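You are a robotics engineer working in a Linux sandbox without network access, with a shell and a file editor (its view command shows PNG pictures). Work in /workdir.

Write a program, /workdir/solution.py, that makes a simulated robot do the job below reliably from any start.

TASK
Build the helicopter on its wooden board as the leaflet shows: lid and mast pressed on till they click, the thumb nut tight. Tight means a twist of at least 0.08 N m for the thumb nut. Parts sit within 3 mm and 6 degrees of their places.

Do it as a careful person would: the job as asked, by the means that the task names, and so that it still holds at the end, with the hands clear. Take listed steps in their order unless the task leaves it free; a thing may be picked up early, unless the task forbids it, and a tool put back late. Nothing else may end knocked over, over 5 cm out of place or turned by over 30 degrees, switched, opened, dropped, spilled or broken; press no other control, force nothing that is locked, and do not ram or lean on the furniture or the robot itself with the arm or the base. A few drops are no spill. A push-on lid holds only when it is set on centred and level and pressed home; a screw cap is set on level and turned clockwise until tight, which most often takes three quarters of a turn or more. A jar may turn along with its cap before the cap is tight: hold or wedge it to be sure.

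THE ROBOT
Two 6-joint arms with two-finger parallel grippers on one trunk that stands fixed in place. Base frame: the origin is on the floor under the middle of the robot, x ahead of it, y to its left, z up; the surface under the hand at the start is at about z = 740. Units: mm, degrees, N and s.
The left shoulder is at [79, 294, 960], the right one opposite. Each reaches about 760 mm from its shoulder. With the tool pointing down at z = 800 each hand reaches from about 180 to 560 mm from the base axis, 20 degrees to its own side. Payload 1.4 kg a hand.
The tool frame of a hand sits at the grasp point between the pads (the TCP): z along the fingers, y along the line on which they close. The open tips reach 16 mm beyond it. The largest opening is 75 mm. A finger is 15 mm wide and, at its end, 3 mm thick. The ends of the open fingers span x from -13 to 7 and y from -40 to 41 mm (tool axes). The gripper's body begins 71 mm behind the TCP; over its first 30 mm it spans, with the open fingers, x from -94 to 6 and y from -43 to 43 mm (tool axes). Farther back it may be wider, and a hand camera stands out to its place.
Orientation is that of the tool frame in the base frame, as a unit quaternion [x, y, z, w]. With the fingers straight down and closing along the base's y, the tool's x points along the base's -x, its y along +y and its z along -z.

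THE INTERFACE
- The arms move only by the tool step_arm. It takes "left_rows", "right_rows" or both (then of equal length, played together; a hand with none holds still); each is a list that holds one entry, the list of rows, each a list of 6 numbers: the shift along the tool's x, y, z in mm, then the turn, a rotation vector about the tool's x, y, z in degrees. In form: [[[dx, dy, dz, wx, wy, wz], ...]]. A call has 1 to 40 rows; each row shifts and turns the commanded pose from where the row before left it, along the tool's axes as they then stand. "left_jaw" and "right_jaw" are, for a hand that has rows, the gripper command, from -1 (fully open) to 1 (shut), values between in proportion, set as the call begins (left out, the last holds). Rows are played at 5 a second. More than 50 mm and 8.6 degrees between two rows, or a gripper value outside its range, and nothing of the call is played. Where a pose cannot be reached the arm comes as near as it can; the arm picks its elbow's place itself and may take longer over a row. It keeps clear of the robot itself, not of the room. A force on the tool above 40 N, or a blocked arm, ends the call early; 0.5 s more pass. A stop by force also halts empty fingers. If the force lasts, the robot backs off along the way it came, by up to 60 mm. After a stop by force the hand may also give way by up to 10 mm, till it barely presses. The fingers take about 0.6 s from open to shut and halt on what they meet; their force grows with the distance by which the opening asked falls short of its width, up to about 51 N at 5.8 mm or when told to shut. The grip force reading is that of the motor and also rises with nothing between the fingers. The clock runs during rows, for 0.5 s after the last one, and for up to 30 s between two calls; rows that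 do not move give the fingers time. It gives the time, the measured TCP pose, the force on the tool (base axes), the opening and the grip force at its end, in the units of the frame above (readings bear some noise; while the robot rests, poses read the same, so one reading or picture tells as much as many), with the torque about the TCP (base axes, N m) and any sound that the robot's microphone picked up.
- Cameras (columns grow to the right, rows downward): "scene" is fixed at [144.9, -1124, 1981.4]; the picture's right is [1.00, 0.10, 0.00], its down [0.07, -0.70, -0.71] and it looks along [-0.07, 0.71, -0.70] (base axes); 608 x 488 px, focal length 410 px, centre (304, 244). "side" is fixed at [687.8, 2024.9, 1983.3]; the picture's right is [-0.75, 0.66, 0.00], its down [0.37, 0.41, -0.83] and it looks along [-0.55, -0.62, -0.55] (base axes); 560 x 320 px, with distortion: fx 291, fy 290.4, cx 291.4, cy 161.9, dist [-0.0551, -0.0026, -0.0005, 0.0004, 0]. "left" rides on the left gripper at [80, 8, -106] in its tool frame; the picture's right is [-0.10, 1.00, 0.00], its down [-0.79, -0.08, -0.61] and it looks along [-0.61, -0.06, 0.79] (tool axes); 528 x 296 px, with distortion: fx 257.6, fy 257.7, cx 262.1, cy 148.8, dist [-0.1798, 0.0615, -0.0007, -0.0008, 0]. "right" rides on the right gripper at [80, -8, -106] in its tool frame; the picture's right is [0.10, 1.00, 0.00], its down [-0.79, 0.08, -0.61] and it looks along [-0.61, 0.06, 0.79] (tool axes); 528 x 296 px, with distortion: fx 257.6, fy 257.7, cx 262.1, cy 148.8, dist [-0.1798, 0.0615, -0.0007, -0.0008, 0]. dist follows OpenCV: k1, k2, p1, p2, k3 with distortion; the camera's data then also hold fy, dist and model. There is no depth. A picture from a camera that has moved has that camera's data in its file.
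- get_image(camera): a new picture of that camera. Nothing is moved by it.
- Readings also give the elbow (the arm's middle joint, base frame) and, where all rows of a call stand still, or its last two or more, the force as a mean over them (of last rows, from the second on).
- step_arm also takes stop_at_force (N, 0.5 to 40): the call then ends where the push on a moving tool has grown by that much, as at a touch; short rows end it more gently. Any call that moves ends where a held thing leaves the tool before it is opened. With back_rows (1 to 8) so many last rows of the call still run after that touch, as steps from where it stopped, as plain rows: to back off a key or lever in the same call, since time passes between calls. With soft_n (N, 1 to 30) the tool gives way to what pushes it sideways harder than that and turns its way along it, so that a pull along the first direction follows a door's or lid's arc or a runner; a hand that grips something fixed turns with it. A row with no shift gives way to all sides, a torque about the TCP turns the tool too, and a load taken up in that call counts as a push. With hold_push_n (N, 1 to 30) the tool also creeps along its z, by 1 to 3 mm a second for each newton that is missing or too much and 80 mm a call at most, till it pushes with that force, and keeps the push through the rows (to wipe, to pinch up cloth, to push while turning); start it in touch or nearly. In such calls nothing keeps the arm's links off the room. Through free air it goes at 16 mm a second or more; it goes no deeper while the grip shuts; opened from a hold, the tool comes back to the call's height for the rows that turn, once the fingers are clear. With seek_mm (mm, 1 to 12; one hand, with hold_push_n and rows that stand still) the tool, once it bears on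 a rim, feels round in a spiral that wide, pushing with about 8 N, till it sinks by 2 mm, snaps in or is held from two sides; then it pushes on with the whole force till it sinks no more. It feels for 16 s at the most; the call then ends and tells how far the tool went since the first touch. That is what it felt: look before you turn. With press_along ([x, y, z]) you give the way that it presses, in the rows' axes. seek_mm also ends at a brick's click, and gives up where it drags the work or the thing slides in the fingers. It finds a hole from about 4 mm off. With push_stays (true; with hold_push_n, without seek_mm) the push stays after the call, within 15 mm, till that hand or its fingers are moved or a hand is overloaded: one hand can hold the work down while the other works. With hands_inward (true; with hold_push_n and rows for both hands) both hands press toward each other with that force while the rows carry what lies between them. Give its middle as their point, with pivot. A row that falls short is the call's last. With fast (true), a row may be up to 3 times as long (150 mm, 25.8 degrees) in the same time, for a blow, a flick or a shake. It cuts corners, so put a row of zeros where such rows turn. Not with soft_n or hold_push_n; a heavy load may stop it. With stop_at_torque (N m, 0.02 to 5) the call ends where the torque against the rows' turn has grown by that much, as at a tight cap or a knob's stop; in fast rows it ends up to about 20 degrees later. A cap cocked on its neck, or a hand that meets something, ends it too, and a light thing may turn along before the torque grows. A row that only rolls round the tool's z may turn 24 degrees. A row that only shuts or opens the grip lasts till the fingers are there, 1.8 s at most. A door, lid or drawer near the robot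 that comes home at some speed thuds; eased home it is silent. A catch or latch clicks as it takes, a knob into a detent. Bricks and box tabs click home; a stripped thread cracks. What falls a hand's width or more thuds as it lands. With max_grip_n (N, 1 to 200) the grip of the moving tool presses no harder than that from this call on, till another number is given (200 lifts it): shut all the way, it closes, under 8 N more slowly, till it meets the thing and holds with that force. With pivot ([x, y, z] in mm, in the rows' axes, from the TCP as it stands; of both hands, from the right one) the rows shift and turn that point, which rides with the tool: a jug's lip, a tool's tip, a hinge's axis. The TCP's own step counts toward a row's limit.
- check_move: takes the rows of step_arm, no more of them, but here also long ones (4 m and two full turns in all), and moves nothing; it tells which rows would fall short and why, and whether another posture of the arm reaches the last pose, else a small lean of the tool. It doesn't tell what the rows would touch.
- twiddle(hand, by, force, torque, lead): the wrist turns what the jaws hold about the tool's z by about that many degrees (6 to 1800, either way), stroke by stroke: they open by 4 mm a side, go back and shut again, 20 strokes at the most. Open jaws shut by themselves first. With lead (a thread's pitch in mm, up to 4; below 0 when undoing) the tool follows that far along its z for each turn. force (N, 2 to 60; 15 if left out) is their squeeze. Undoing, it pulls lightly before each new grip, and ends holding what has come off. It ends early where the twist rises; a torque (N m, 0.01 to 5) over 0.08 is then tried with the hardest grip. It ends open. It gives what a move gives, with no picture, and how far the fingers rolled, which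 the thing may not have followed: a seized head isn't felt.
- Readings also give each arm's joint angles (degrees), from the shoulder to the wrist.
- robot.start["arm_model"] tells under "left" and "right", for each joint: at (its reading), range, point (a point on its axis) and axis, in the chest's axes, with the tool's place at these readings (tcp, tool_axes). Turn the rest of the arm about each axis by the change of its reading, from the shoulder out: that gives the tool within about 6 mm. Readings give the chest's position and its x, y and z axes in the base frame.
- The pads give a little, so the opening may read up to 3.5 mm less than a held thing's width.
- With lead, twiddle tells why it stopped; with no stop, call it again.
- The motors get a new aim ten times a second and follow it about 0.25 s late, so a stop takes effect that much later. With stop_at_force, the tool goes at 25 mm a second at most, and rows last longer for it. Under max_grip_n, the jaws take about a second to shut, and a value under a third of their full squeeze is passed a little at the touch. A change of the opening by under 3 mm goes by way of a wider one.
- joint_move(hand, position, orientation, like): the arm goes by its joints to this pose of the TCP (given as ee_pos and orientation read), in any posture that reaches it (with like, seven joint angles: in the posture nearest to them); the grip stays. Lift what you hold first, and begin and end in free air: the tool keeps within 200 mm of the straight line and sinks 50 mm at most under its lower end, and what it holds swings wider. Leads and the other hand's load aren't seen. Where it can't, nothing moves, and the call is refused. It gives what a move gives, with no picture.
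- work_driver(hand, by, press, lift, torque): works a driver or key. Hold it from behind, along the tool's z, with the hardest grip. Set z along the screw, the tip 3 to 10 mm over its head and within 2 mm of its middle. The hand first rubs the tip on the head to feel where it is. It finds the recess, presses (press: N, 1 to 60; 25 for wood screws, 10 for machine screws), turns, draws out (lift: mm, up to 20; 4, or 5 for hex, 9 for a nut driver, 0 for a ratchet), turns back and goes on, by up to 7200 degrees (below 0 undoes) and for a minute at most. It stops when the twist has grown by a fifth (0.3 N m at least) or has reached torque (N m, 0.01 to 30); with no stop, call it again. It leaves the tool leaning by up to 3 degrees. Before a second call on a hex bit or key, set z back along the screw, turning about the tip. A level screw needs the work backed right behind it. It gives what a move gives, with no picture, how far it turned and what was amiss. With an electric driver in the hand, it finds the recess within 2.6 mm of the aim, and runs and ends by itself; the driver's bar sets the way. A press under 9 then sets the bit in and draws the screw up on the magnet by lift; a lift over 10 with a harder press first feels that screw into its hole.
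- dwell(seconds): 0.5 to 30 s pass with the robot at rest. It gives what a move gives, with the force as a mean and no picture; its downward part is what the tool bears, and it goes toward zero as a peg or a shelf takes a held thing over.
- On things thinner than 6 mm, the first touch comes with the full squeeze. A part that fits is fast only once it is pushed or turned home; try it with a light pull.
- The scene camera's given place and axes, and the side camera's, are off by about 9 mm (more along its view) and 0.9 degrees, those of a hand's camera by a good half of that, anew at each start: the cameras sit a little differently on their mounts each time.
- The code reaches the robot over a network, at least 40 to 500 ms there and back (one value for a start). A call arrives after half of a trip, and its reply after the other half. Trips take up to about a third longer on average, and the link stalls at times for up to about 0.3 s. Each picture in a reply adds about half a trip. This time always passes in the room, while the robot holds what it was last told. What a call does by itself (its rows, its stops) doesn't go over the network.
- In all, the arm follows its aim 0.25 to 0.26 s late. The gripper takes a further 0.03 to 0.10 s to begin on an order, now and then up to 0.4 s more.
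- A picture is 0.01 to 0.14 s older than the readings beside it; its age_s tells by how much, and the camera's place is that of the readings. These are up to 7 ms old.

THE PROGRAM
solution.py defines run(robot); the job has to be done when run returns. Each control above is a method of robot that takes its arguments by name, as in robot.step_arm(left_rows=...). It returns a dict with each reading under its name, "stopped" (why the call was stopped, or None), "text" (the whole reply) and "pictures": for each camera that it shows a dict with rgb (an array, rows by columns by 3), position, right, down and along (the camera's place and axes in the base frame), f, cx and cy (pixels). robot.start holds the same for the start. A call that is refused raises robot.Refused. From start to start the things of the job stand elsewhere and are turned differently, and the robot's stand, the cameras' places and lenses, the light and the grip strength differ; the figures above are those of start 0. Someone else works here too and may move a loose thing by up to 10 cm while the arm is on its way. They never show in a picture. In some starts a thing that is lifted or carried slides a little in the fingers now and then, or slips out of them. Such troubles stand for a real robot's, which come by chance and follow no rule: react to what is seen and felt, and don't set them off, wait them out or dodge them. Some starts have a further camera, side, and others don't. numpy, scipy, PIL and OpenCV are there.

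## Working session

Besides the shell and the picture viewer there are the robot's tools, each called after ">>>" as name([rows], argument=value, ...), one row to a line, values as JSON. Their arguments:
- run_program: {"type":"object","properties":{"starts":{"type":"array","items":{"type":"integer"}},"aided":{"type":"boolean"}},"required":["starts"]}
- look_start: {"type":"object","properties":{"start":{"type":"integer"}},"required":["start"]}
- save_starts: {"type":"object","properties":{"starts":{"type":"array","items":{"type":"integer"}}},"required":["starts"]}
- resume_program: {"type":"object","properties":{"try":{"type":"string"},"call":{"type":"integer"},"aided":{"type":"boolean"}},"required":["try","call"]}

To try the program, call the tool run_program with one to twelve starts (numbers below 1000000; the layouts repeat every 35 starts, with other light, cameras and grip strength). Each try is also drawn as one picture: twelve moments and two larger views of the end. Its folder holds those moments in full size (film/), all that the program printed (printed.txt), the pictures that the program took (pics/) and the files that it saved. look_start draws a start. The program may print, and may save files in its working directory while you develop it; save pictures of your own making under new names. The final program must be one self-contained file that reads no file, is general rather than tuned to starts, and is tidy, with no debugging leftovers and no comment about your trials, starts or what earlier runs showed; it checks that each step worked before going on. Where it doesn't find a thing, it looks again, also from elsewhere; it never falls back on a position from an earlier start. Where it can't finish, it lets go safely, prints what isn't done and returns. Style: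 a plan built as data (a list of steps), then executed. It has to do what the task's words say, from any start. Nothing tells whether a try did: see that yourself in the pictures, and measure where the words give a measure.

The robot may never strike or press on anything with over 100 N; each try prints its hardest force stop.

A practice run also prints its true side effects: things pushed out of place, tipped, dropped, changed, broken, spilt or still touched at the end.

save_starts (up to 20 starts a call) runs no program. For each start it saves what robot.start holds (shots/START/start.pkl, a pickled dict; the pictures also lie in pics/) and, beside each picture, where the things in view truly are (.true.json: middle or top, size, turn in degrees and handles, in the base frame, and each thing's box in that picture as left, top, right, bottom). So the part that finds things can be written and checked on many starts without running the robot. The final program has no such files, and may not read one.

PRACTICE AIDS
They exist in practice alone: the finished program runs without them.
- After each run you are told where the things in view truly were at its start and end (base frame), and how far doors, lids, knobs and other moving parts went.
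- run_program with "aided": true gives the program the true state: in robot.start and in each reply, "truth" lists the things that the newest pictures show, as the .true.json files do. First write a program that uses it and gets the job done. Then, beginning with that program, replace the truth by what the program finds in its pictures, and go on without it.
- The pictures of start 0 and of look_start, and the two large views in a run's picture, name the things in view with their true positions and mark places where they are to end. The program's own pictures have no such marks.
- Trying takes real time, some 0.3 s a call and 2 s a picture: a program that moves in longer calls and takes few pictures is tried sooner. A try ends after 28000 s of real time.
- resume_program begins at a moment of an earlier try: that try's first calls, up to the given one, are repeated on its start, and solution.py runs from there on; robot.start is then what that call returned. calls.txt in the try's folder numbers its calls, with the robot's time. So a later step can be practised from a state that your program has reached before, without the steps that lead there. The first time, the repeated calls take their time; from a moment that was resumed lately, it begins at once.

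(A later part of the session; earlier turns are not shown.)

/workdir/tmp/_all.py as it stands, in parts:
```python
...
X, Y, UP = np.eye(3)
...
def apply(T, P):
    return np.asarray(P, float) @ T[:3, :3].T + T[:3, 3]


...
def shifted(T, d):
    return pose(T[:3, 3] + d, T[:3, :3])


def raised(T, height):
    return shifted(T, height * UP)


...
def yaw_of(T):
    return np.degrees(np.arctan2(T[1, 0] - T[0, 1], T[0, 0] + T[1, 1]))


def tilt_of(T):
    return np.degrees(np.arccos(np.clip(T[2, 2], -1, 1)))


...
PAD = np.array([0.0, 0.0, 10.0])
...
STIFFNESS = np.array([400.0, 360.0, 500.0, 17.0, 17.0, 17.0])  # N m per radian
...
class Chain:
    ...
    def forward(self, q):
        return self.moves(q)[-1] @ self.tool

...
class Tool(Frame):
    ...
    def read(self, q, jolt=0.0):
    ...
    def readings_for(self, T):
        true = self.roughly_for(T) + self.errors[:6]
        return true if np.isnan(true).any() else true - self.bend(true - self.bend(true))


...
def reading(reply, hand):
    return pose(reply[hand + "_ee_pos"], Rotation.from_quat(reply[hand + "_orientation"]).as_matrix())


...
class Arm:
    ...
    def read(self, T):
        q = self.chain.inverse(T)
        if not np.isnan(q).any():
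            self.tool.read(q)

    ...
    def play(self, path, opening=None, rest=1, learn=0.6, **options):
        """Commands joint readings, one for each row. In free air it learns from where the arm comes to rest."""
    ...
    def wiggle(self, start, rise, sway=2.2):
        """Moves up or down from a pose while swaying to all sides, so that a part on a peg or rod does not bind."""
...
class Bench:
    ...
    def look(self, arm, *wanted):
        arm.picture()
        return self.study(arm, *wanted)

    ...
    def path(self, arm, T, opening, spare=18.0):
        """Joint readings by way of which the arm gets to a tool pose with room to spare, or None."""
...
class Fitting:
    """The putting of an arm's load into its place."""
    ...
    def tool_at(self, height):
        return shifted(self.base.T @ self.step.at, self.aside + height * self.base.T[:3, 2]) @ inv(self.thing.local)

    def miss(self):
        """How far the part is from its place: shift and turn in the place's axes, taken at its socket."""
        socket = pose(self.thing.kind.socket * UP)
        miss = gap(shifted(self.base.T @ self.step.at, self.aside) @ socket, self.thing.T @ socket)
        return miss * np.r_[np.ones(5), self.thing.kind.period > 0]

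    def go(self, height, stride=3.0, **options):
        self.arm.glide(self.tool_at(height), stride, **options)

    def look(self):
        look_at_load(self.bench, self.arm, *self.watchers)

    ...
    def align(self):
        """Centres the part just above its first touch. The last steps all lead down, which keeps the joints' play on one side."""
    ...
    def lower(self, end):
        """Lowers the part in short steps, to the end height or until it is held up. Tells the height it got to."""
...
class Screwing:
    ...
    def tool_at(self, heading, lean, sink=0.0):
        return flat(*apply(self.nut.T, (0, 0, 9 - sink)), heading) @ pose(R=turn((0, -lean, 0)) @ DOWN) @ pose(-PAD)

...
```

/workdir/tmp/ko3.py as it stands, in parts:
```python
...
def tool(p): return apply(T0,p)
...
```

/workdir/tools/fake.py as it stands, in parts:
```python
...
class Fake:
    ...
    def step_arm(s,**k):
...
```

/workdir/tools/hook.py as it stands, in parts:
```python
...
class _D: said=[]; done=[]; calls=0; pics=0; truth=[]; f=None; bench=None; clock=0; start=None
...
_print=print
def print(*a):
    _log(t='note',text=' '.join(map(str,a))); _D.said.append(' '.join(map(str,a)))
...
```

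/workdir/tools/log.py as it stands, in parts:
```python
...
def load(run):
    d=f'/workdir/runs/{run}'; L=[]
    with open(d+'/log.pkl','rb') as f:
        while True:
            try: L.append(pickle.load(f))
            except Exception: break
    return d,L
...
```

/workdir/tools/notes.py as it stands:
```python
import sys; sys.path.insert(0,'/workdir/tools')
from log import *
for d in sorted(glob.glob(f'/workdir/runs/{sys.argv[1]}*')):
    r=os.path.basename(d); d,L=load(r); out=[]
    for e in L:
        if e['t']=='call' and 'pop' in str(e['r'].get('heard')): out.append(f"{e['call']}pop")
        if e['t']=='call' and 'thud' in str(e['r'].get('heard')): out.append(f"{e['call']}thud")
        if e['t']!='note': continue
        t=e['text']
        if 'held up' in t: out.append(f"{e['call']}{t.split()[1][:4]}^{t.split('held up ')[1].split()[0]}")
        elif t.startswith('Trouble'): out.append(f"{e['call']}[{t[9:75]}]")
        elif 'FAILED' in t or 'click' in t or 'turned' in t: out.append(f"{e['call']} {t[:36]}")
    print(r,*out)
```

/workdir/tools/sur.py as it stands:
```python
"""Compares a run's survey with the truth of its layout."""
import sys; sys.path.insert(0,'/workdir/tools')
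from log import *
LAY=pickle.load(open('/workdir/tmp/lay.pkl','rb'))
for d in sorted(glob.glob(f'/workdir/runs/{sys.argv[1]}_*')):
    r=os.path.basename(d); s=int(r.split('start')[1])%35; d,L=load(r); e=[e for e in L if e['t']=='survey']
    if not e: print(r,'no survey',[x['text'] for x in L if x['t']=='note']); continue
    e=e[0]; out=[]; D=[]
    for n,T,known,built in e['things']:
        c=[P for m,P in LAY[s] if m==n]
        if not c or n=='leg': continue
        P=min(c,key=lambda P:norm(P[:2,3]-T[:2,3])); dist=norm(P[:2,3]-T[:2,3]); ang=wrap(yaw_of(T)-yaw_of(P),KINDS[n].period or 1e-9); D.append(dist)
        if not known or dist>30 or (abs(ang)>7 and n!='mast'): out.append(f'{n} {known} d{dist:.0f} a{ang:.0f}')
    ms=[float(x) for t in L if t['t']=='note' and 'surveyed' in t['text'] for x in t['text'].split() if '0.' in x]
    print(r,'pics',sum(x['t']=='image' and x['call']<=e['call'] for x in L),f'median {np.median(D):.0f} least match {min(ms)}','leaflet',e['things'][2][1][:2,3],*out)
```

```bash
cd /workdir && export OMP_NUM_THREADS=1 OPENBLAS_NUM_THREADS=1 && python tools/notes.py 018; cat tmp/legs.py; python tmp/legs.py 018 016
```

```text
018_start35 221leg^10.0 239leg^10.5 254leg^10.7 268leg^11.4 365leg^13.7 380leg^11.2 396leg^11.0
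018_start37 218leg^11.4 316leg^11.3 329leg^10.7 352leg^11.5 698pop 803[the right arm is held back by 12 mm.]
018_start38 241leg^10.9 258leg^10.8 271leg^11.0 286leg^11.7 350leg^11.9 366leg^13.3 380leg^13.7 393leg^11.6 408leg^13.5 410[the leg does not go in.] 410[no grasp of the leg is within reach.] 410[no grasp of the leg is within reach.] 410[no grasp of the leg is within reach.] 410[no grasp of the leg is within reach.] 410 5 leg FAILED t=711 pics=138 cpu=77
018_start39 54[no grasp of the nut is within reach.] 54[no grasp of the nut is within reach.] 54[no grasp of the nut is within reach.] 54[no grasp of the nut is within reach.] 54[no grasp of the nut is within reach.] 82fuse^5.9 101fuse^6.4 114fuse^6.3 486leg^10.1 536pop 536mast^15.3 769[no grasp of the nut is within reach.] 769[no grasp of the nut is within reach.] 769[no grasp of the nut is within reach.] 769[no grasp of the nut is within reach.] 769[no grasp of the nut is within reach.] 769 14 nut FAILED t=1260 pics=257 cpu=17
018_start44 54[the spacer is not in the jaws, which stand at 0.0 mm.] 244leg^10.4 348leg^9.8 368leg^10.5 388leg^9.9 453leg^11.3 465leg^11.4 851pop
018_start47 111[no grasp of the cell is within reach.] 111[no grasp of the cell is within reach.] 111[no grasp of the cell is within reach.] 111[no grasp of the cell is within reach.] 111[no grasp of the cell is within reach.] 111 1 cell FAILED t=354 pics=52 cpu=137
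018_start59 93[the right arm was stopped: row 2 (row 2: the arm would meet the ot] 286leg^10.1 300leg^10.2 320leg^10.9 381leg^10.1 481pop 492 The mast has not clicked. 723[the right arm finds no free way.] 723[the right arm finds no free way.] 723[the right arm finds no free way.] 723[the right arm finds no free way.] 723[the right arm finds no free way.] 723 15 nut FAILED t=1312 pics=257 cpu=17
018_start64 874pop
import sys; sys.path.insert(0,'/workdir/tools')
from log import *
# for each attempt at a leg: estimate and truth at the last look before lowering
for d in sum((sorted(glob.glob(f'/workdir/runs/{a}*')) for a in sys.argv[1:]),[]):
    r=os.path.basename(d); d,L=load(r); last=None; tr=None; plan=''; ms=[]
    for i,e in enumerate(L):
        if e['t']=='image': tr=e['truth']
        if e['t']=='miss': ms.append(e['m'])
        if e['t']=='note' and e['text'].startswith('plan'): plan=e['text'].split()
        if e['t']=='look' and e['wanted'] and e['things'][e['wanted'][0]][0]=='leg' and len(e['wanted'])==1:
            T=e['things'][e['wanted'][0]][1]; lid=e['things'][4][1]; D=inv(lid)@T
            if 14<D[2,3]+60<21 and norm(D[:2,3])<30: last=(e,D,tr)
        if e['t']=='note' and ('leg was held' in e['text'] or 'leg ok' in e['text']) and last:
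            lk,D,t=last; lid=[x for x in t if x['name']=='fuselage lid']; T=lk['things'][lk['wanted'][0]][1]
            legs=sorted((x for x in t if x['name']=='landing leg'),key=lambda x:norm(np.array(x['centre'])-apply(T,(43.5,0,49))))
            s=''
            if lid and legs:
                g=legs[0]; s=f"true dyaw {wrap(g['yaw']-lid[0]['yaw']-45,90):.0f} tilt {g['tilt']}"
            m=[m for m in ms if 13.5<m[2]<17]; m=m[-1] if m else np.zeros(6)
            print(r[9:],e['call'],'OK  ' if 'ok' in e['text'] else 'held',plan[2][0],'tilt',plan[8],f'leg{yaw_of(T):.0f}','miss',fm(m),s); ms=[]
35 221 held r tilt 63 leg-134 miss 0.5 0.5 14.4 -0.1 0.1 -0.0 true dyaw 0 tilt 1
35 239 held r tilt 63 leg-135 miss -0.4 0.4 15.6 0.1 -0.1 -0.1 true dyaw 0 tilt 1
35 254 held r tilt 63 leg-134 miss 0.5 0.3 13.6 -0.0 0.2 0.2 true dyaw 0 tilt 1
35 268 held r tilt 63 leg-134 miss 0.3 -0.4 14.3 0.1 -0.1 0.0 true dyaw 0 tilt 1
35 289 OK   r tilt 63 leg-134 miss 0.1 0.1 14.5 -0.1 -0.0 -0.0 true dyaw 0 tilt 1
35 323 OK   l tilt 20 leg-134 miss -0.3 0.1 14.2 0.2 0.3 -0.2 true dyaw 0 tilt 1
35 365 held l tilt 47 leg-44 miss 2.6 -0.6 13.7 0.1 -0.6 -0.3 true dyaw 0 tilt 0
35 380 held l tilt 47 leg-44 miss 0.2 0.2 15.3 -0.1 -0.1 0.1 true dyaw 0 tilt 0
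35 396 held l tilt 47 leg-44 miss -0.7 0.1 15.2 -0.0 0.1 0.2 true dyaw 0 tilt 0
35 417 OK   l tilt 47 leg-44 miss -0.2 0.5 14.7 -0.0 -0.1 -0.0 true dyaw 0 tilt 1
35 477 OK   r tilt 57 leg46 miss 0.6 -0.0 14.9 0.1 0.2 -0.0 true dyaw 0 tilt 0
37 218 held r tilt 20 leg-135 miss 0.2 0.3 14.3 -0.0 0.1 0.1 true dyaw 0 tilt 1
37 238 OK   r tilt 20 leg-135 miss -0.0 -0.4 15.7 -0.2 0.2 -0.0 true dyaw 0 tilt 0
37 274 OK   l tilt 20 leg135 miss 0.0 0.0 0.0 0.0 0.0 0.0 true dyaw 0 tilt 0
37 316 held l tilt 62 leg-45 miss 0.2 -0.0 14.9 0.2 -0.2 0.2 true dyaw 1 tilt 1
37 329 held l tilt 62 leg-45 miss 0.3 -0.5 14.6 -0.2 -0.2 0.2 true dyaw 1 tilt 0
37 352 held l tilt 62 leg-45 miss 0.1 -0.0 14.1 0.0 0.0 -0.2 true dyaw 1 tilt 0
37 375 OK   l tilt 62 leg-45 miss -0.3 -0.2 13.6 -0.1 -0.0 0.2 true dyaw 1 tilt 0
37 426 OK   r tilt 41 leg44 miss -0.7 0.0 14.9 0.1 0.0 -0.4 true dyaw 0 tilt 0
38 241 held r tilt 56 leg46 miss 0.2 0.4 13.7 -0.0 0.1 -0.1 true dyaw 0 tilt 0
38 258 held r tilt 56 leg45 miss -0.1 0.7 15.0 0.2 -0.1 0.0 true dyaw 0 tilt 0
38 271 held r tilt 56 leg46 miss 0.1 0.5 14.6 0.2 0.2 0.0 true dyaw 0 tilt 1
38 286 held r tilt 56 leg46 miss -0.2 0.5 14.7 -0.2 0.3 0.0 true dyaw 0 tilt 1
38 309 OK   r tilt 56 leg46 miss 0.1 0.5 16.0 0.1 -0.1 0.0 true dyaw 0 tilt 1
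38 350 held r tilt 59 leg-44 miss -0.2 -0.2 14.5 -0.1 -0.1 -0.2 true dyaw 0 tilt 3
38 366 held r tilt 59 leg-44 miss -0.6 -0.3 13.9 -0.4 0.1 0.2 true dyaw 0 tilt 3
38 380 held r tilt 59 leg-45 miss 0.3 0.2 13.7 0.1 -0.0 -0.0 true dyaw 0 tilt 3
38 393 held r tilt 59 leg-45 miss 0.1 0.4 14.6 0.2 0.1 -0.4 true dyaw 0 tilt 3
38 408 held r tilt 59 leg-44 miss 0.7 -0.2 14.0 0.4 -0.6 0.2 true dyaw 1 tilt 3
39 330 OK   r tilt 49 leg45 miss 0.9 0.5 13.6 0.3 -0.0 0.0 true dyaw 0 tilt 1
39 378 OK   l tilt 55 leg-45 miss -0.5 0.4 14.8 -0.2 0.0 -0.0 true dyaw 0 tilt 0
39 415 OK   l tilt 20 leg135 miss 0.4 0.0 13.9 0.3 -0.2 -0.1 true dyaw 0 tilt 1
39 486 held r tilt 37 leg-135 miss 0.6 -0.2 14.8 -0.3 -0.1 -0.3 true dyaw 0 tilt 0
39 507 OK   r tilt 37 leg-134 miss 0.3 -0.2 14.7 0.0 0.0 0.1 true dyaw 0 tilt 0
44 244 held r tilt 20 leg-134 miss 0.5 -0.3 15.7 -0.2 0.1 -0.1 true dyaw 1 tilt 0
44 266 OK   r tilt 20 leg-134 miss -0.6 -0.3 15.3 0.0 0.1 0.1 true dyaw 1 tilt 0
44 303 OK   l tilt 20 leg136 miss -0.0 0.6 16.6 -0.0 0.1 -0.2 true dyaw 0 tilt 0
44 348 held l tilt 55 leg-44 miss 1.5 -0.3 14.3 -0.1 -0.4 0.2 true dyaw 0 tilt 0
44 368 held l tilt 55 leg-44 miss 0.6 -0.2 14.2 -0.2 -0.2 -0.1 true dyaw 0 tilt 1
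44 388 held l tilt 55 leg-44 miss -0.3 -0.0 14.4 0.1 0.0 0.0 true dyaw 0 tilt 1
44 409 OK   l tilt 55 leg-44 miss -0.2 -0.3 13.6 0.1 0.1 0.2 true dyaw 0 tilt 1
44 453 held r tilt 50 leg46 miss -0.5 0.0 13.8 -0.1 0.1 -0.2 true dyaw 0 tilt 1
44 465 held r tilt 50 leg46 miss -0.4 0.0 14.7 -0.1 -0.1 -0.1 true dyaw 0 tilt 1
44 488 OK   r tilt 50 leg46 miss 0.7 -0.2 16.1 -0.1 0.2 0.1 true dyaw 0 tilt 1
59 258 OK   r tilt 36 leg-135 miss 0.0 -0.1 15.2 -0.1 0.1 0.1 true dyaw 0 tilt 0
59 286 held l tilt 24 leg136 miss -0.7 -0.1 14.5 0.1 0.1 -0.1 true dyaw 1 tilt 1
59 300 held l tilt 24 leg135 miss -1.2 0.5 14.0 -0.1 0.1 0.0 true dyaw 1 tilt 0
59 320 held l tilt 24 leg135 miss -2.1 0.4 14.3 0.1 0.5 -0.3 true dyaw 1 tilt 1
59 341 OK   l tilt 24 leg135 miss -0.6 0.1 13.7 0.0 0.3 0.0 true dyaw 1 tilt 0
59 381 held r tilt 62 leg-45 miss 0.2 0.9 14.5 -0.2 0.1 -0.1 true dyaw 0 tilt 0
59 405 OK   r tilt 62 leg-45 miss -0.4 -0.7 14.9 -0.1 0.0 -0.1 true dyaw 0 tilt 1
59 452 OK   r tilt 50 leg45 miss -0.4 -0.2 15.4 0.1 -0.0 -0.0 true dyaw 0 tilt 0
64 247 OK   r tilt 59 leg45 miss -0.3 -0.3 13.5 -0.2 -0.1 -0.0 true dyaw 0 tilt 1
64 315 OK   l tilt 55 leg-45 miss 0.5 1.7 14.3 0.1 -0.3 0.2 true dyaw 0 tilt 0
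64 355 OK   l tilt 24 leg135 miss -1.2 -0.3 14.0 -0.2 0.0 0.0 true dyaw 0 tilt 0
64 434 OK   r tilt 49 leg-135 miss -0.3 0.1 14.8 0.2 0.1 0.0 true dyaw 0 tilt 0
13 236 held r tilt 58 leg44 miss -0.3 -0.6 13.9 -0.0 0.0 -0.2 true dyaw 0 tilt 1
13 260 OK   r tilt 58 leg45 miss 0.4 -0.1 16.1 0.1 -0.3 -0.1 true dyaw 0 tilt 1
13 315 OK   r tilt 56 leg-45 miss -0.0 0.1 14.8 0.1 0.1 0.0 true dyaw 0 tilt 1
13 350 OK   l tilt 20 leg135 miss 0.3 -0.5 14.4 0.2 -0.0 -0.0 true dyaw 0 tilt 0
13 405 held r tilt 26 leg-135 miss -0.1 -0.4 13.8 0.0 0.0 0.1 true dyaw 0 tilt 0
13 425 OK   r tilt 26 leg-135 miss -0.5 0.4 14.0 0.2 -0.1 0.1 true dyaw 1 tilt 0
16 227 OK   r tilt 51 leg-135 miss 0.0 0.1 14.9 0.1 -0.4 0.1 true dyaw 0 tilt 0
16 261 OK   l tilt 20 leg135 miss 0.0 0.0 0.0 0.0 0.0 0.0 true dyaw 0 tilt 0
16 312 OK   l tilt 59 leg-45 miss 0.1 -0.5 15.1 -0.1 0.1 0.1 true dyaw 0 tilt 0
16 353 held r tilt 49 leg45 miss 0.1 -0.4 15.1 -0.2 0.1 -0.1 true dyaw 0 tilt 1
16 374 OK   r tilt 49 leg45 miss -0.3 0.3 13.9 -0.1 -0.1 0.0 true dyaw 0 tilt 0
```

```bash
cd /workdir && export OMP_NUM_THREADS=1 OPENBLAS_NUM_THREADS=1 && python tools/log.py 018_start35 205 292 cmn | cut -c1-110
```

```text
205 r 29 p 454.7 -49.4 874.3 lag -0.4 -1.3 0.3 0.4d F -0 1 1 w 13.7  
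207 l 17 p 369.6 48.3 932.6 lag 0.9 0.8 0.6 0.6d F 1 1 2 w 75.0  
209 r 5 p 453.1 -48.7 861.2 lag -0.7 -0.5 -0.6 0.3d F -1 0 -1 w 13.6  
210 r 3 p 452.6 -48.3 856.7 lag -1.5 0.0 -0.8 0.4d F 0 1 1 w 13.6  
213 r 2 p 452.7 -49.0 852.9 lag -1.7 -0.6 -1.2 0.7d F 1 1 2 w 13.6  
216 r 2 p 453.5 -49.5 850.5 lag -1.5 -0.9 -1.5 0.5d F -0 -0 2 w 13.6  
      miss 0.5 0.5 14.4 -0.1 0.1 -0.0
217 r 2 p 453.5 -49.5 849.4 lag -1.5 -1.3 -1.0 0.6d F -1 -0 2 w 13.6  
      miss 0.5 0.5 13.2 -0.1 0.0 0.1
218 r 2 p 453.7 -48.9 847.0 lag -1.3 -0.7 -1.4 0.6d F -0 -0 1 w 13.6  
      miss -0.1 0.2 10.8 -0.1 -0.0 0.1
219 r 2 p 454.0 -48.4 846.0 lag -1.0 -0.2 -0.5 0.4d F 0 -0 2 w 13.6  
      miss -0.6 0.1 9.8 -0.0 0.1 0.1
220 r 2 p 455.1 -47.8 845.9 lag 0.1 0.3 1.4 0.2d F -2 -1 4 w 13.6  
      miss -1.8 0.4 9.8 0.1 0.5 0.1
221 r 2 p 455.7 -47.1 846.0 lag 0.7 1.0 3.4 0.7d F -5 -2 7 w 13.6  
      miss -2.7 0.3 10.0 0.1 1.0 0.2
221 ## The leg was held up 10.0 mm above its place.
222 r 9 p 456.3 -46.0 852.5 lag -0.0 0.8 -1.0 0.2d F 1 -0 -2 w 13.6  
223 r 4 p 454.9 -46.8 866.3 lag -0.3 1.1 -1.2 0.2d F 1 -0 -1 w 13.6  
224 r 2 p 454.3 -49.2 863.3 lag -0.4 -0.4 -0.8 0.2d F 1 1 2 w 13.6  
225 r 3 p 452.7 -47.6 857.3 lag -1.7 0.7 -1.6 0.4d F -0 -1 2 w 13.6  
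228 r 2 p 452.0 -46.9 854.4 lag -1.7 0.3 -0.5 0.5d F -1 -1 3 w 13.6  
231 r 3 p 452.7 -48.2 850.5 lag -1.2 -0.8 -1.2 0.5d F -0 1 2 w 13.6  
      miss 0.6 0.7 14.6 -0.0 -0.1 -0.2
232 r 2 p 453.8 -46.8 857.4 lag -0.3 0.2 -1.5 0.3d F 0 0 -2 w 13.6  
233 r 3 p 453.2 -47.3 854.2 lag -1.0 -0.1 -0.8 0.4d F 1 0 1 w 13.6  
234 r 3 p 453.4 -47.5 851.6 lag -0.7 -0.2 -0.3 0.5d F -1 -0 2 w 13.6  
      miss -0.4 0.4 15.6 0.1 -0.1 -0.1
235 r 2 p 452.6 -48.2 848.7 lag -1.3 -0.8 -0.9 0.7d F -1 0 2 w 13.6  
      miss 0.7 0.3 12.6 -0.1 -0.2 -0.2
236 r 2 p 453.0 -48.2 846.6 lag -0.9 -0.8 -1.0 0.6d F -0 0 2 w 13.6  
      miss 0.4 0.5 10.5 -0.0 -0.1 -0.2
237 r 2 p 453.5 -47.6 845.9 lag -0.4 -0.2 0.3 0.4d F -2 -1 2 w 13.6  
      miss -0.4 0.4 9.9 0.1 0.2 -0.1
238 r 2 p 454.4 -47.3 845.4 lag 0.4 0.2 1.7 0.4d F -3 -2 6 w 13.6  
      miss -1.2 0.8 9.5 0.2 0.5 -0.2
239 r 2 p 455.4 -45.8 846.2 lag 1.4 1.7 4.5 0.8d F -6 -5 9 w 13.6  
      miss -3.0 0.3 10.5 0.4 1.0 -0.0
239 ## The leg was held up 10.5 mm above its place.
240 r 9 p 454.8 -45.7 851.6 lag -0.6 0.6 -1.0 0.2d F 2 0 -2 w 13.6  
241 r 4 p 453.3 -47.1 864.2 lag -1.0 0.4 -2.4 0.2d F 0 -0 -2 w 13.6  
242 r 2 p 454.6 -48.1 863.5 lag -1.1 -0.0 -0.6 0.5d F -1 0 0 w 13.6  
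243 r 3 p 453.7 -48.3 855.2 lag -2.1 -0.3 -3.2 0.7d F -3 -2 1 w 13.6  
246 r 2 p 454.4 -48.2 853.7 lag -1.4 -0.6 -2.0 0.8d F 2 1 0 w 13.6  
249 r 2 p 454.1 -48.3 850.9 lag -1.6 -0.8 -2.0 0.5d F -0 1 2 w 13.6  
      miss 0.4 0.3 15.2 -0.1 0.2 0.1
250 r 2 p 454.0 -48.4 849.3 lag -1.8 -1.1 -1.5 0.4d F 0 0 1 w 13.6  
      miss 0.5 0.3 13.6 -0.0 0.2 0.2
251 r 2 p 454.1 -47.9 846.7 lag -1.7 -0.6 -2.2 0.4d F 1 -0 1 w 13.6  
      miss 0.1 -0.1 10.9 -0.0 0.2 0.2
252 r 2 p 454.3 -47.4 846.1 lag -1.5 -0.1 -0.8 0.3d F 0 -0 3 w 13.6  
      miss -0.4 -0.3 10.4 -0.0 0.5 0.3
253 r 2 p 454.8 -46.9 845.9 lag -1.0 0.4 1.0 0.3d F -3 -2 6 w 13.6  
      miss -1.1 -0.3 10.3 0.1 0.8 0.3
254 r 2 p 455.7 -46.3 846.2 lag -0.1 1.0 3.3 0.7d F -7 -6 8 w 13.6  
      miss -2.1 -0.2 10.7 0.2 1.2 0.3
254 ## The leg was held up 10.7 mm above its place.
255 r 9 p 457.4 -45.5 852.4 lag 0.2 0.6 -1.5 0.3d F 2 1 -1 w 13.6  
256 r 4 p 455.8 -47.5 865.2 lag -0.2 -0.2 -2.6 0.2d F 0 0 -3 w 13.6  
257 r 3 p 453.5 -47.3 862.9 lag -0.2 -0.8 -1.5 0.3d F 0 -0 2 w 13.6  
258 r 3 p 452.2 -47.0 856.9 lag -1.2 -0.7 -2.0 0.4d F 1 -0 2 w 13.6  
261 r 3 p 451.4 -45.7 853.9 lag -1.3 -0.7 -1.2 0.4d F -2 -1 1 w 13.6  
264 r 3 p 451.2 -45.5 849.6 lag -1.6 -0.7 -2.1 0.5d F -2 -1 1 w 13.6  
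      miss 0.3 -0.4 14.3 0.1 -0.1 0.0
265 r 2 p 452.3 -45.3 848.1 lag -0.9 -0.4 -2.0 0.2d F -2 -1 1 w 13.6  
      miss -0.7 -0.0 12.9 -0.1 0.2 -0.1
266 r 2 p 452.9 -45.6 847.3 lag -0.4 -0.4 -0.8 0.3d F -1 -0 2 w 13.6  
      miss -0.9 0.6 12.1 -0.1 0.1 -0.3
267 r 2 p 453.3 -45.1 846.8 lag -0.0 0.1 0.7 0.1d F -4 -2 4 w 13.6  
      miss -1.5 0.4 11.6 -0.1 0.3 -0.3
268 r 2 p 453.5 -45.2 846.6 lag 0.1 0.1 2.4 0.1d F -2 -2 6 w 13.6  
      miss -1.6 0.6 11.4 -0.0 0.4 -0.2
268 ## The leg was held up 11.4 mm above its place.
269 r 5 p 453.6 -45.5 865.6 lag 0.1 -0.2 -1.5 0.2d F -1 0 -2 w 13.6  
270 r 3 p 452.7 -48.9 862.9 lag -0.2 -0.3 -0.5 0.3d F -1 -0 -1 w 13.6  
271 r 3 p 451.0 -49.1 856.3 lag -1.7 -0.4 -1.4 0.6d F 1 0 2 w 13.6  
274 r 2 p 451.7 -48.3 852.6 lag -1.2 -0.7 -1.5 0.5d F -0 0 1 w 13.6  
277 r 2 p 451.9 -48.3 850.0 lag -1.2 -0.7 -1.9 0.5d F 0 0 2 w 13.6  
      miss 0.1 0.1 14.5 -0.1 -0.0 -0.0
278 r 2 p 451.9 -47.6 848.6 lag -1.2 -0.0 -1.6 0.7d F -0 0 2 w 13.6  
      miss -0.4 -0.5 13.1 -0.2 0.0 0.0
279 r 2 p 452.3 -48.0 847.0 lag -0.9 -0.3 -1.2 0.6d F -1 -1 2 w 13.6  
      miss -0.4 0.1 11.5 -0.1 -0.0 -0.0
280 r 2 p 452.6 -47.9 846.2 lag -0.6 -0.2 -0.0 0.5d F 0 -0 2 w 13.6  
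      miss -0.7 0.2 10.8 -0.1 0.2 -0.1
281 r 2 p 452.9 -47.7 844.1 lag -0.3 0.0 -0.1 0.5d F 0 -0 2 w 13.6  
      miss -1.0 0.2 8.7 -0.1 0.3 0.0
282 r 2 p 453.1 -47.8 841.8 lag -0.2 -0.0 -0.4 0.5d F -0 1 2 w 13.6  
      miss -1.1 0.4 6.3 -0.1 0.2 -0.1
283 r 4 p 453.5 -48.4 839.8 lag 0.2 -0.6 -0.5 0.6d F 1 -0 2 w 13.6  
      miss -1.0 1.0 4.3 -0.1 0.2 -0.1
      miss -0.5 -0.2 5.2 -0.1 0.3 -0.1
286 r 4 p 452.9 -47.6 839.8 lag -0.4 0.2 -0.5 0.3d F -1 0 -0 w 20.6  
287 r 9 p 426.8 -75.3 859.5 lag 1.4 0.1 -1.5 0.3d F 2 2 -1 w 20.6  
      miss -0.3 0.1 0.1 -0.0 0.2 -0.0
289 ## 4 leg ok t=460 pics=102 cpu=92
289 ## plan leg left cost 2.1 drop 6 tilt 20 pad [ 0.  0. 92.] relay None cpu 0
290 l 14 p 564.7 181.5 882.1 lag -1.3 -1.6 2.3 0.7d F -5 2 -0 w 28.1  
292 l 5 p 573.9 183.4 855.7 lag -0.8 -1.0 2.8 0.1d F -6 2 -1 w 28.1  
```

```bash
cd /workdir && export OMP_NUM_THREADS=1 OPENBLAS_NUM_THREADS=1 && cat tools/build.py && python - <<'E'
import pickle,glob
for r in ('018_start35','018_start38','018_start44','018_start59'):
    print(r,[(k,pickle.load(open(f'/workdir/runs/{r}/state{k}.pkl','rb'))['calls']) for k in range(16) if glob.glob(f'/workdir/runs/{r}/state{k}.pkl')])
E
head -c 600 runs/018_start35/calls.txt; sed -n 168,176p runs/018_start35/calls.txt | cut -c1-120; grep -rn "seek_mm" --include=*.py . | head -5 | cut -c1-200
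```

```text
"""build.py            -> clean solution.py
   build.py dev [LAST=n] [RESUME=path] [TRUTH=1] [extra.py]"""
import sys,glob
src=''.join(open(f).read() for f in sorted(glob.glob('/workdir/src/*.py'))).rstrip()+'\n'
if sys.argv[1:]:
    o=dict(LAST='99',RESUME='',TRUTH='0',CAP='1700'); o.update(a.split('=') for a in sys.argv[2:] if '=' in a)
    src+=f"\n\nLAST={o['LAST']}; RESUME={o['RESUME']!r}; TRUTH={o['TRUTH']}; CAP={o['CAP']}\n"+open('/workdir/tools/hook.py').read()
    for f in sys.argv[2:]:
        if f.endswith('.py'): src+='\n\n'+open(f).read()
open('/workdir/solution.py','w').write(src)
compile(src,'solution.py','exec'); print(len(src.splitlines()),'lines')
018_start35 [(0, 38), (1, 74), (2, 110), (3, 146), (4, 190), (5, 289), (6, 323), (7, 417), (8, 477), (9, 513), (10, 561), (11, 610), (12, 649), (13, 685), (14, 720), (15, 751)]
018_start38 [(0, 38), (1, 74), (2, 116), (3, 156), (4, 196), (5, 309)]
018_start44 [(0, 56), (1, 92), (2, 129), (3, 165), (4, 210), (5, 266), (6, 303), (7, 409), (8, 488), (9, 530), (10, 581), (11, 621), (12, 662), (13, 698), (14, 738), (15, 769)]
018_start59 [(0, 54), (1, 90), (2, 131), (3, 185), (4, 223), (5, 258), (6, 341), (7, 405), (8, 452), (9, 496), (10, 539), (11, 578), (12, 617), (13, 654), (14, 690), (15, 722)]
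1 2.9 s step_arm
2 3.1 s get_image
3 5.9 s step_arm
4 6.1 s get_image
5 9.6 s step_arm
6 9.8 s get_image
7 10.2 s get_image
8 23.5 s step_arm
9 23.7 s get_image
10 24.0 s get_image
11 35.3 s step_arm
12 35.6 s get_image
13 42.7 s step_arm
14 42.9 s get_image
15 52.1 s step_arm
16 52.3 s get_image
17 58.8 s step_arm
18 59.0 s get_image
19 66.3 s step_arm
20 66.5 s get_image
21 73.5 s step_arm
22 76.8 s step_arm
23 77.0 s get_image
24 77.3 s get_image
25 80.1 s step_arm
26 80.3 s get_image
27 80.8 s get_image
28 84.1 s step_arm
29 84.3 s get_image
30 88.1 s step_arm
31 88.3 s get_image
32 91.4 s168 307.2 s get_image
169 308.7 s step_arm
170 309.8 s step_arm
171 311.0 s step_arm
172 312.3 s step_arm
173 313.4 s step_arm
174 314.7 s step_arm
175 316.0 s step_arm
176 317.1 s step_arm
```

```bash
cd /workdir && cat > tmp/x_seek.py <<'E'
def _vertical(arm,T,force):
    torques = arm.chain.torques(arm.q, apply(arm.tool.T, PAD), -force * UP)
    return arm.tool.readings_for(T) + np.degrees(torques / STIFFNESS)
def _m_seek(s):
    arm=s.arm; s.go(s.step.depth-2,learn=0)
    down=(arm.chain.forward(arm.q)[:3,:3].T@-UP)
    down=arm.tool.T[:3,:3].T@-UP
    r=arm.robot.step_arm(**{arm.hand+'_rows':[[[0.0]*6]*2]},hold_push_n=3,seek_mm=3,press_along=down.tolist())
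    now=reading(r,arm.hand); arm.read(now); arm.command,arm.lead,arm.in_step=now,np.zeros(6),False
    arm.force=np.array(r[arm.hand+'_ft_force'])
    return [l for l in r['text'].splitlines() if 'seek' in l.lower() or 'felt' in l or 'sank' in l or 'touch' in l][:1],r['stopped'],arm.force.round()
def _m_spiral(s,force=2.5,R=4.0,turns=4):
    arm=s.arm; s.go(s.step.depth-1,learn=0)
    T=s.tool_at(s.step.depth-2); n=36
    rows=[_vertical(arm,shifted(T,R*(k+3)/(n+3)*np.array([np.cos(a),np.sin(a),0])),force) for k,a in enumerate(np.arange(n)*2*np.pi*turns/n)]
    arm.play(rows+[_vertical(arm,raised(T,-2),force)],learn=0)
    return arm.force.round()
_enter=Fitting.enter
_count=[0]
def _enter2(s):
    if s.thing.name!='leg': return _enter(s)
    for k in range(6):
        _count[0]+=1; a=_count[0]*2.4; off=1.2
        s.aside=off*np.array([np.cos(a),np.sin(a),0]); s.align(); m0=s.miss(); t0=_D.clock
        name=('seek','spiral')[k%2]
        out=(_m_seek,_m_spiral)[k%2](s); t1=_D.clock
        s.aside=np.zeros(3); m=s.miss(); s.look(); m2=s.miss()
        _print(name,f'tilt {180-tilt_of(s.arm.tool.T):.0f} t {t1-t0:.0f}','after',m[:3].round(1),'seen',m2.round(1),out,flush=True)
        s.arm.wiggle(s.arm.tool.T,s.step.depth+4-m2[2]); s.go(s.step.depth+17,5); s.arm.tool.read(s.arm.q,2.0); s.go(s.step.depth+17,5)
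    return _enter(s)
Fitting.enter=_enter2
E
python tools/build.py dev LAST=8 RESUME=/workdir/runs/018_start35/state4.pkl tmp/x_seek.py
```

```text
2207 lines
```

>>> resume_program(try="018_start35", call=190, aided=true)

```text
start 35: the program ran to its end; ended at 1346 s after 671 calls; force stops 0; side effects: none; picture: runs/019_start35/film.png
truly, at the start (base frame, mm): fuselage middle [368.0, 199.0, 762.0], turned 150.0 degrees; flight cell middle [419.0, 363.0, 765.0], turned -122.0 degrees; flight cell middle [330.0, 389.0, 765.0], turned -79.0 degrees; landing leg middle [521.0, 250.0, 789.0], turned -168.0 degrees; landing leg middle [529.0, 213.0, 789.0], turned -168.0 degrees; landing leg middle [537.0, 176.0, 789.0], turned -168.0 degrees; landing leg middle [545.0, 139.0, 789.0], turned -168.0 degrees; red rotor middle [589.0, -365.0, 748.0], turned -98.0 degrees; mast spacer middle [633.0, -111.0, 748.0], turned -7.0 degrees; blue rotor middle [518.0, -337.0, 748.0], turned -90.0 degrees; mast spacer middle [314.0, -317.0, 748.0], turned 167.0 degrees; solar panel middle [420.0, -456.0, 748.0], turned 15.0 degrees; fuselage lid middle [316.0, 274.0, 757.0], turned -178.0 degrees; rotor mast middle [437.0, -211.0, 802.0], turned -104.0 degrees; thumb nut middle [377.0, -350.0, 747.0], turned -12.0 degrees; leg holder middle [581.0, 205.0, 787.0], turned -78.0 degrees
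truly, at the end (base frame, mm): fuselage middle [466.0, -20.0, 804.0], turned 90.0 degrees; flight cell middle [465.0, -31.0, 811.0], turned -90.0 degrees; flight cell middle [465.0, -8.0, 811.0], turned 90.0 degrees; landing leg middle [513.0, 27.0, 809.0], turned 45.0 degrees; landing leg middle [513.0, -67.0, 809.0], turned -45.0 degrees; landing leg middle [419.0, 28.0, 809.0], turned 135.0 degrees; landing leg middle [418.0, -67.0, 809.0], turned -135.0 degrees; red rotor middle [589.0, -365.0, 748.0], turned -98.0 degrees; mast spacer middle [633.0, -111.0, 748.0], turned -7.0 degrees; blue rotor middle [518.0, -337.0, 748.0], turned -90.0 degrees; mast spacer middle [314.0, -317.0, 748.0], turned 167.0 degrees; solar panel middle [420.0, -456.0, 748.0], turned 15.0 degrees; fuselage lid middle [466.0, -20.0, 838.0], turned 90.0 degrees; rotor mast middle [437.0, -211.0, 802.0], turned -104.0 degrees; thumb nut middle [377.0, -350.0, 747.0], turned -12.0 degrees
sured one', array([-1.,  1.,  3.]))
spiral tilt 23 t 10 after [-0.2 -0.   5.7] seen [-0.6  0.2  4.9 -0.4  0.1  0.1] [ 4. -4. -1.]
seek tilt 24 t 7 after [ 0.4 -1.3  1.4] seen [ 0.2 -0.1  1.6 -0.2 -0.7 -0.1] (['the left tool went since the first touch: [-0.9, 0.0, -9.9]'], 'stopped in row 2 (left hand): it sank and bears again, or is held from two sides; the commanded pose is now the measured one', array([-4.,  3.,  0.]))
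spiral tilt 23 t 10 after [-0.4 -1.5  6.7] seen [-0.3 -0.4  6.2  0.4 -0.   0.3] [ 6. -3.  0.]
seek tilt 23 t 9 after [0.  0.2 1.6] seen [ 0.2  0.2  1.   0.7 -0.1  0.1] (['the left tool went since the first touch: [0.0, 1.5, -10.7]'], 'stopped in row 2 (left hand): it sank and bears again, or is held from two sides; the commanded pose is now the measured one', array([-1.,  0.,  1.]))
spiral tilt 23 t 10 after [-1.1  0.7  4.4] seen [-0.6 -0.   3.9  0.1  0.3 -0.1] [ 4. -4. -0.]
seek tilt 25 t 20 after [ 0.4 -2.7  0.5] seen [ 0.3 -0.3  0.4  0.9 -1.4  0.6] (['the left tool went since the first touch: [-0.1, -0.2, 0.1]'], None, array([0., 1., 4.]))
spiral tilt 24 t 9 after [ 0.2 -1.  11.7] seen [ 0.9 -1.3 12.2  0.3 -0.7 -0.2] [ 4. -1.  4.]
seek tilt 38 t 9 after [ 0.2 -1.7  0.8] seen [-0.3 -0.4  0.2 -0.3 -1.8  0.1] (['the right tool went since the first touch: [0.0, -2.1, -11.9]'], 'stopped in row 2 (right hand): it sank and bears again, or is held from two sides; the commanded pose is now the measured one', array([-1., -1.,  3.]))
spiral tilt 36 t 10 after [-2.3  0.2  7.8] seen [-1.8 -0.4  8.   0.6  0.5 -0.1] [0. 1. 1.]
seek tilt 38 t 9 after [ 0.1 -0.5  0.9] seen [-0.6  0.1  0.5 -0.2 -1.8  0.2] (['the right tool went since the first touch: [-0.3, -1.4, -11.5]'], 'stopped in row 2 (right hand): it sank and bears again, or is held from two sides; the commanded pose is now the measured one', array([ 0., -1.,  3.]))
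spiral tilt 36 t 10 after [-1.5  1.   6.9] seen [-1.5  0.2  6.8 -0.   0.1 -0.1] [ 2. -1.  1.]
seek tilt 38 t 6 after [0.3 0.4 1.4] seen [-0.2 -0.4  0.6 -0.2 -2.1 -0.1] (['the right tool went since the first touch: [-1.0, -0.3, -10.8]'], 'stopped in row 2 (right hand): it sank and bears again, or is held from two sides; the commanded pose is now the measured one', array([-0., -1.,  2.]))
spiral tilt 37 t 9 after [ 1.1 -0.7 10.8] seen [ 1.   0.4 11.3 -0.4 -0.5 -0.2] [-4. -2.  7.]
last step [7] calls 861 pics 235 t 1346 cpu 76 troubles 0 held 6 {'snap': 1, 'pop': 0} | Not done: mast, red rotor, spacer, blue rotor, spacer, panel, nut, nut
```

```bash
cd /workdir && sed -e 's/the commanded pose is now the measured one//; s/tool went since the first touch//; s/stopped in row 2//; s/it sank and bears again, or is held from two sides/SANK/' runs/019_start35/printed.txt | cut -c1-170; python tools/log.py 019_start35 205 240 cn | cut -c1-130
```

```text
seek tilt 66 t 7 after [-2.2 -1.6  0.3] seen [-0.6 -0.4  1.1  0.4  0.6  0.5] (['the right : [-0.3, -0.3, -10.7]'], ' (right hand): SANK; ', array([-2., -1.,  2.]))
spiral tilt 65 t 10 after [3.4 0.5 5.2] seen [ 2.1  0.2  5.3 -0.7 -1.8 -0.7] [1. 0. 2.]
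seek tilt 67 t 8 after [-2.1  0.1  1.9] seen [-0.9 -0.2  1.9  0.6  0.7  0.4] (['the right : [-0.9, -2.0, -11.9]'], ' (right hand): SANK; ', array([ 0., -0.,  0.]))
spiral tilt 66 t 9 after [ 3.2 -1.3  4.8] seen [ 3.3 -0.7  4.5 -0.6 -1.2  0.2] [1. 0. 1.]
seek tilt 70 t 10 after [-2.8  0.6  2. ] seen [-0.7  0.1  2.3  0.6  2.3  1. ] (['the right : [-1.4, -0.2, -10.8]'], ' (right hand): SANK; ', array([-3., -2.,  1.]))
spiral tilt 67 t 9 after [ 2.8 -1.7  3.8] seen [ 2.2 -0.9  3.9 -0.7 -1.7  0.2] [1. 1. 1.]
seek tilt 21 t 20 after [-1.   0.5  0.1] seen [-1.3  0.1  0.9  0.5 -0.1 -0.5] (['the left : [0.0, -0.3, -0.2]'], None, array([ 0., -0.,  7.]))
spiral tilt 21 t 10 after [ 0.6 -0.5  4.7] seen [-0.2  0.3  3.7  0.1 -0.3 -0.1] [ 4. -3. -1.]
seek tilt 22 t 20 after [-0.  -1.6  0.2] seen [-0.9  0.1  0.6 -0.1  0.5  0.2] (['the left : [-0.4, -0.1, -1.2]'], None, array([ 3., -2.,  6.]))
spiral tilt 21 t 10 after [-0.7 -1.2  4.7] seen [-0.7  0.1  3.9 -0.7 -0.7  0.2] [ 3. -3. -1.]
seek tilt 22 t 6 after [-1.2 -1.1  0.8] seen [-1.4 -0.1  0.5  0.8 -0.7 -0.2] (['the left : [0.8, -1.3, -10.8]'], ' (left hand): SANK; ', array([-1.,  1.,  3.]))
spiral tilt 23 t 10 after [-0.2 -0.   5.7] seen [-0.6  0.2  4.9 -0.4  0.1  0.1] [ 4. -4. -1.]
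seek tilt 24 t 7 after [ 0.4 -1.3  1.4] seen [ 0.2 -0.1  1.6 -0.2 -0.7 -0.1] (['the left : [-0.9, 0.0, -9.9]'], ' (left hand): SANK; ', array([-4.,  3.,  0.]))
spiral tilt 23 t 10 after [-0.4 -1.5  6.7] seen [-0.3 -0.4  6.2  0.4 -0.   0.3] [ 6. -3.  0.]
seek tilt 23 t 9 after [0.  0.2 1.6] seen [ 0.2  0.2  1.   0.7 -0.1  0.1] (['the left : [0.0, 1.5, -10.7]'], ' (left hand): SANK; ', array([-1.,  0.,  1.]))
spiral tilt 23 t 10 after [-1.1  0.7  4.4] seen [-0.6 -0.   3.9  0.1  0.3 -0.1] [ 4. -4. -0.]
seek tilt 25 t 20 after [ 0.4 -2.7  0.5] seen [ 0.3 -0.3  0.4  0.9 -1.4  0.6] (['the left : [-0.1, -0.2, 0.1]'], None, array([0., 1., 4.]))
spiral tilt 24 t 9 after [ 0.2 -1.  11.7] seen [ 0.9 -1.3 12.2  0.3 -0.7 -0.2] [ 4. -1.  4.]
seek tilt 38 t 9 after [ 0.2 -1.7  0.8] seen [-0.3 -0.4  0.2 -0.3 -1.8  0.1] (['the right : [0.0, -2.1, -11.9]'], ' (right hand): SANK; ', array([-1., -1.,  3.]))
spiral tilt 36 t 10 after [-2.3  0.2  7.8] seen [-1.8 -0.4  8.   0.6  0.5 -0.1] [0. 1. 1.]
seek tilt 38 t 9 after [ 0.1 -0.5  0.9] seen [-0.6  0.1  0.5 -0.2 -1.8  0.2] (['the right : [-0.3, -1.4, -11.5]'], ' (right hand): SANK; ', array([ 0., -1.,  3.]))
spiral tilt 36 t 10 after [-1.5  1.   6.9] seen [-1.5  0.2  6.8 -0.   0.1 -0.1] [ 2. -1.  1.]
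seek tilt 38 t 6 after [0.3 0.4 1.4] seen [-0.2 -0.4  0.6 -0.2 -2.1 -0.1] (['the right : [-1.0, -0.3, -10.8]'], ' (right hand): SANK; ', array([-0., -1.,  2.]))
spiral tilt 37 t 9 after [ 1.1 -0.7 10.8] seen [ 1.   0.4 11.3 -0.4 -0.5 -0.2] [-4. -2.  7.]
last step [7] calls 861 pics 235 t 1346 cpu 76 troubles 0 held 6 {'snap': 1, 'pop': 0} | Not done: mast, red rotor, spacer, blue rotor, spacer, panel, nut, nut
205 r 29 p 453.6 -48.6 872.6 lag -0.0 -0.1 -1.7 0.5d F 0 1 1 w 13.4  
207 l 17 p 368.1 48.0 932.6 lag -0.5 0.5 0.6 0.3d F 2 -0 -0 w 75.0  
209 r 4 p 452.4 -48.7 862.8 lag 0.3 0.1 -1.2 0.8d F -1 0 1 w 13.4  
210 r 3 p 451.3 -48.9 857.1 lag -0.5 -0.0 -1.9 0.5d F -1 -0 2 w 13.4  
213 r 2 p 451.7 -49.1 853.5 lag -0.6 -0.2 -1.8 0.4d F -0 0 2 w 13.4  
216 r 2 p 451.9 -49.0 850.5 lag -0.6 -0.3 -2.3 0.5d F -1 -0 2 w 13.4  
217 r 3 p 452.7 -48.9 847.2 lag 0.1 -0.3 -2.0 0.6d F -1 -1 2 w 13.4  
218 r 2 p 453.2 -46.9 835.7 lag 0.6 1.7 -13.5 1.8d F -2 -1 2 w 13.4 stopped in row 2 (right hand): it sank and bears again, or is 
221 r 13 p 453.6 -46.7 849.5 lag -0.6 -1.3 -2.4 0.6d F 0 0 -2 w 13.4  
222 r 5 p 453.2 -48.9 863.0 lag 0.2 -0.9 -2.4 0.4d F -1 -1 -3 w 13.4  
223 r 2 p 453.9 -49.2 866.5 lag 0.5 -0.1 0.7 0.2d F 1 0 -2 w 13.4  
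224 r 3 p 452.3 -50.4 863.1 lag -0.8 -0.3 1.7 0.7d F -0 0 1 w 13.4  
225 r 3 p 452.8 -50.1 856.8 lag -1.0 -0.1 1.2 1.0d F -1 -0 2 w 13.4  
228 r 2 p 453.1 -48.9 853.5 lag -1.4 0.1 1.0 0.7d F -2 -1 1 w 13.4  
231 r 3 p 452.4 -49.0 849.3 lag -1.9 0.0 0.5 0.6d F -1 -0 0 w 13.4  
232 r 2 p 454.8 -49.4 856.4 lag -0.0 -0.2 0.1 0.4d F 1 0 -3 w 13.4  
233 r 3 p 454.1 -48.4 853.6 lag -0.7 1.0 1.3 0.4d F -1 -0 -1 w 13.4  
234 r 3 p 453.7 -48.9 851.3 lag -0.9 0.9 2.2 0.7d F 0 0 0 w 13.4  
235 r 3 p 453.4 -49.2 847.4 lag -1.0 0.9 2.0 0.7d F -0 -0 2 w 13.4  
236 r 38 p 451.0 -51.1 840.5 lag 1.2 2.1 5.1 0.8d F 1 0 2 w 13.4  
239 r 9 p 453.0 -49.7 853.3 lag -0.2 0.5 2.3 0.6d F 2 1 -2 w 13.4  
240 r 4 p 453.6 -49.7 863.6 lag -0.1 0.1 0.1 1.1d F 2 1 0 w 13.4  
```

```bash
cd /workdir && export OMP_NUM_THREADS=1 OPENBLAS_NUM_THREADS=1
python - <<'E'
import sys; sys.path.insert(0,'/workdir/tools')
from log import *
d,L=load('018_start47'); last={}
for e in L:
    if e['t']=='image':
        for t in e['truth']:
            if t['name'] in('leg holder',):
                v=(tuple(np.round(t['centre'])),t['yaw'])
                if last.get(t['name'])!=v: print(e['call'],e['n'],e['hand'],t['name'],v); last[t['name']]=v
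    if e['t']=='accept' and e['name']=='holder': print(e['call'],'accept',e['T'][:3,3],yaw_of(e['T']),e['match'])
    if e['t']=='note': print(e['call'],e['text'][:200])
E
python tools/sur.py 018_start47
```

```text
6 3 left leg holder ((np.float64(556.0), np.float64(104.0), np.float64(787.0)), -67.0)
44 23 left leg holder ((np.float64(610.0), np.float64(144.0), np.float64(787.0)), -104.0)
46 24 left leg holder ((np.float64(610.0), np.float64(145.0), np.float64(787.0)), -104.0)
76 surveyed 76 cpu 113 boar 0.79 hold 0.00 fuse 0.54 lid 0.61 mast 0.90 red  0.66 blue 0.78 pane 0.88 nut 0.67 cell 0.76 spac 0.67 cell 0.84 spac 0.84
76 plan blue rotor right cost 1.8 drop 0 tilt 24 pad [ 0.  0. 10.] relay None cpu 0
76 plan spacer right cost 2.1 drop 6 tilt 24 pad [ 0.  0. 10.] relay None cpu 11
76 plan spacer right cost 3.1 drop 3 tilt 40 pad [ 0.  0. 10.] relay None cpu 4
76 plan panel right cost 0.3 drop 0 tilt 24 pad [ 0.  0. 15.] relay None cpu 0
76 plan nut right cost 2.2 drop 0 tilt 40 pad [ 0.  0. 10.] relay None cpu 1
76 plan fuselage right cost 0.1 drop 0 tilt 8 pad [ 0.  0. 22.] relay None cpu 0
87 plan fuselage right cost -3.8 drop 0 tilt 8 pad [-0. -0. 20.] relay None cpu 0
111 0 fuselage ok t=354 pics=52 cpu=133
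111 Trouble: no grasp of the cell is within reach.
111 Trouble: no grasp of the cell is within reach.
111 Trouble: no grasp of the cell is within reach.
111 Trouble: no grasp of the cell is within reach.
111 Trouble: no grasp of the cell is within reach.
111 1 cell FAILED t=354 pics=52 cpu=137
111 Not done: cell, cell, lid, leg, leg, leg, leg, mast, red rotor, spacer, blue rotor, spacer, panel, nut, nut
```

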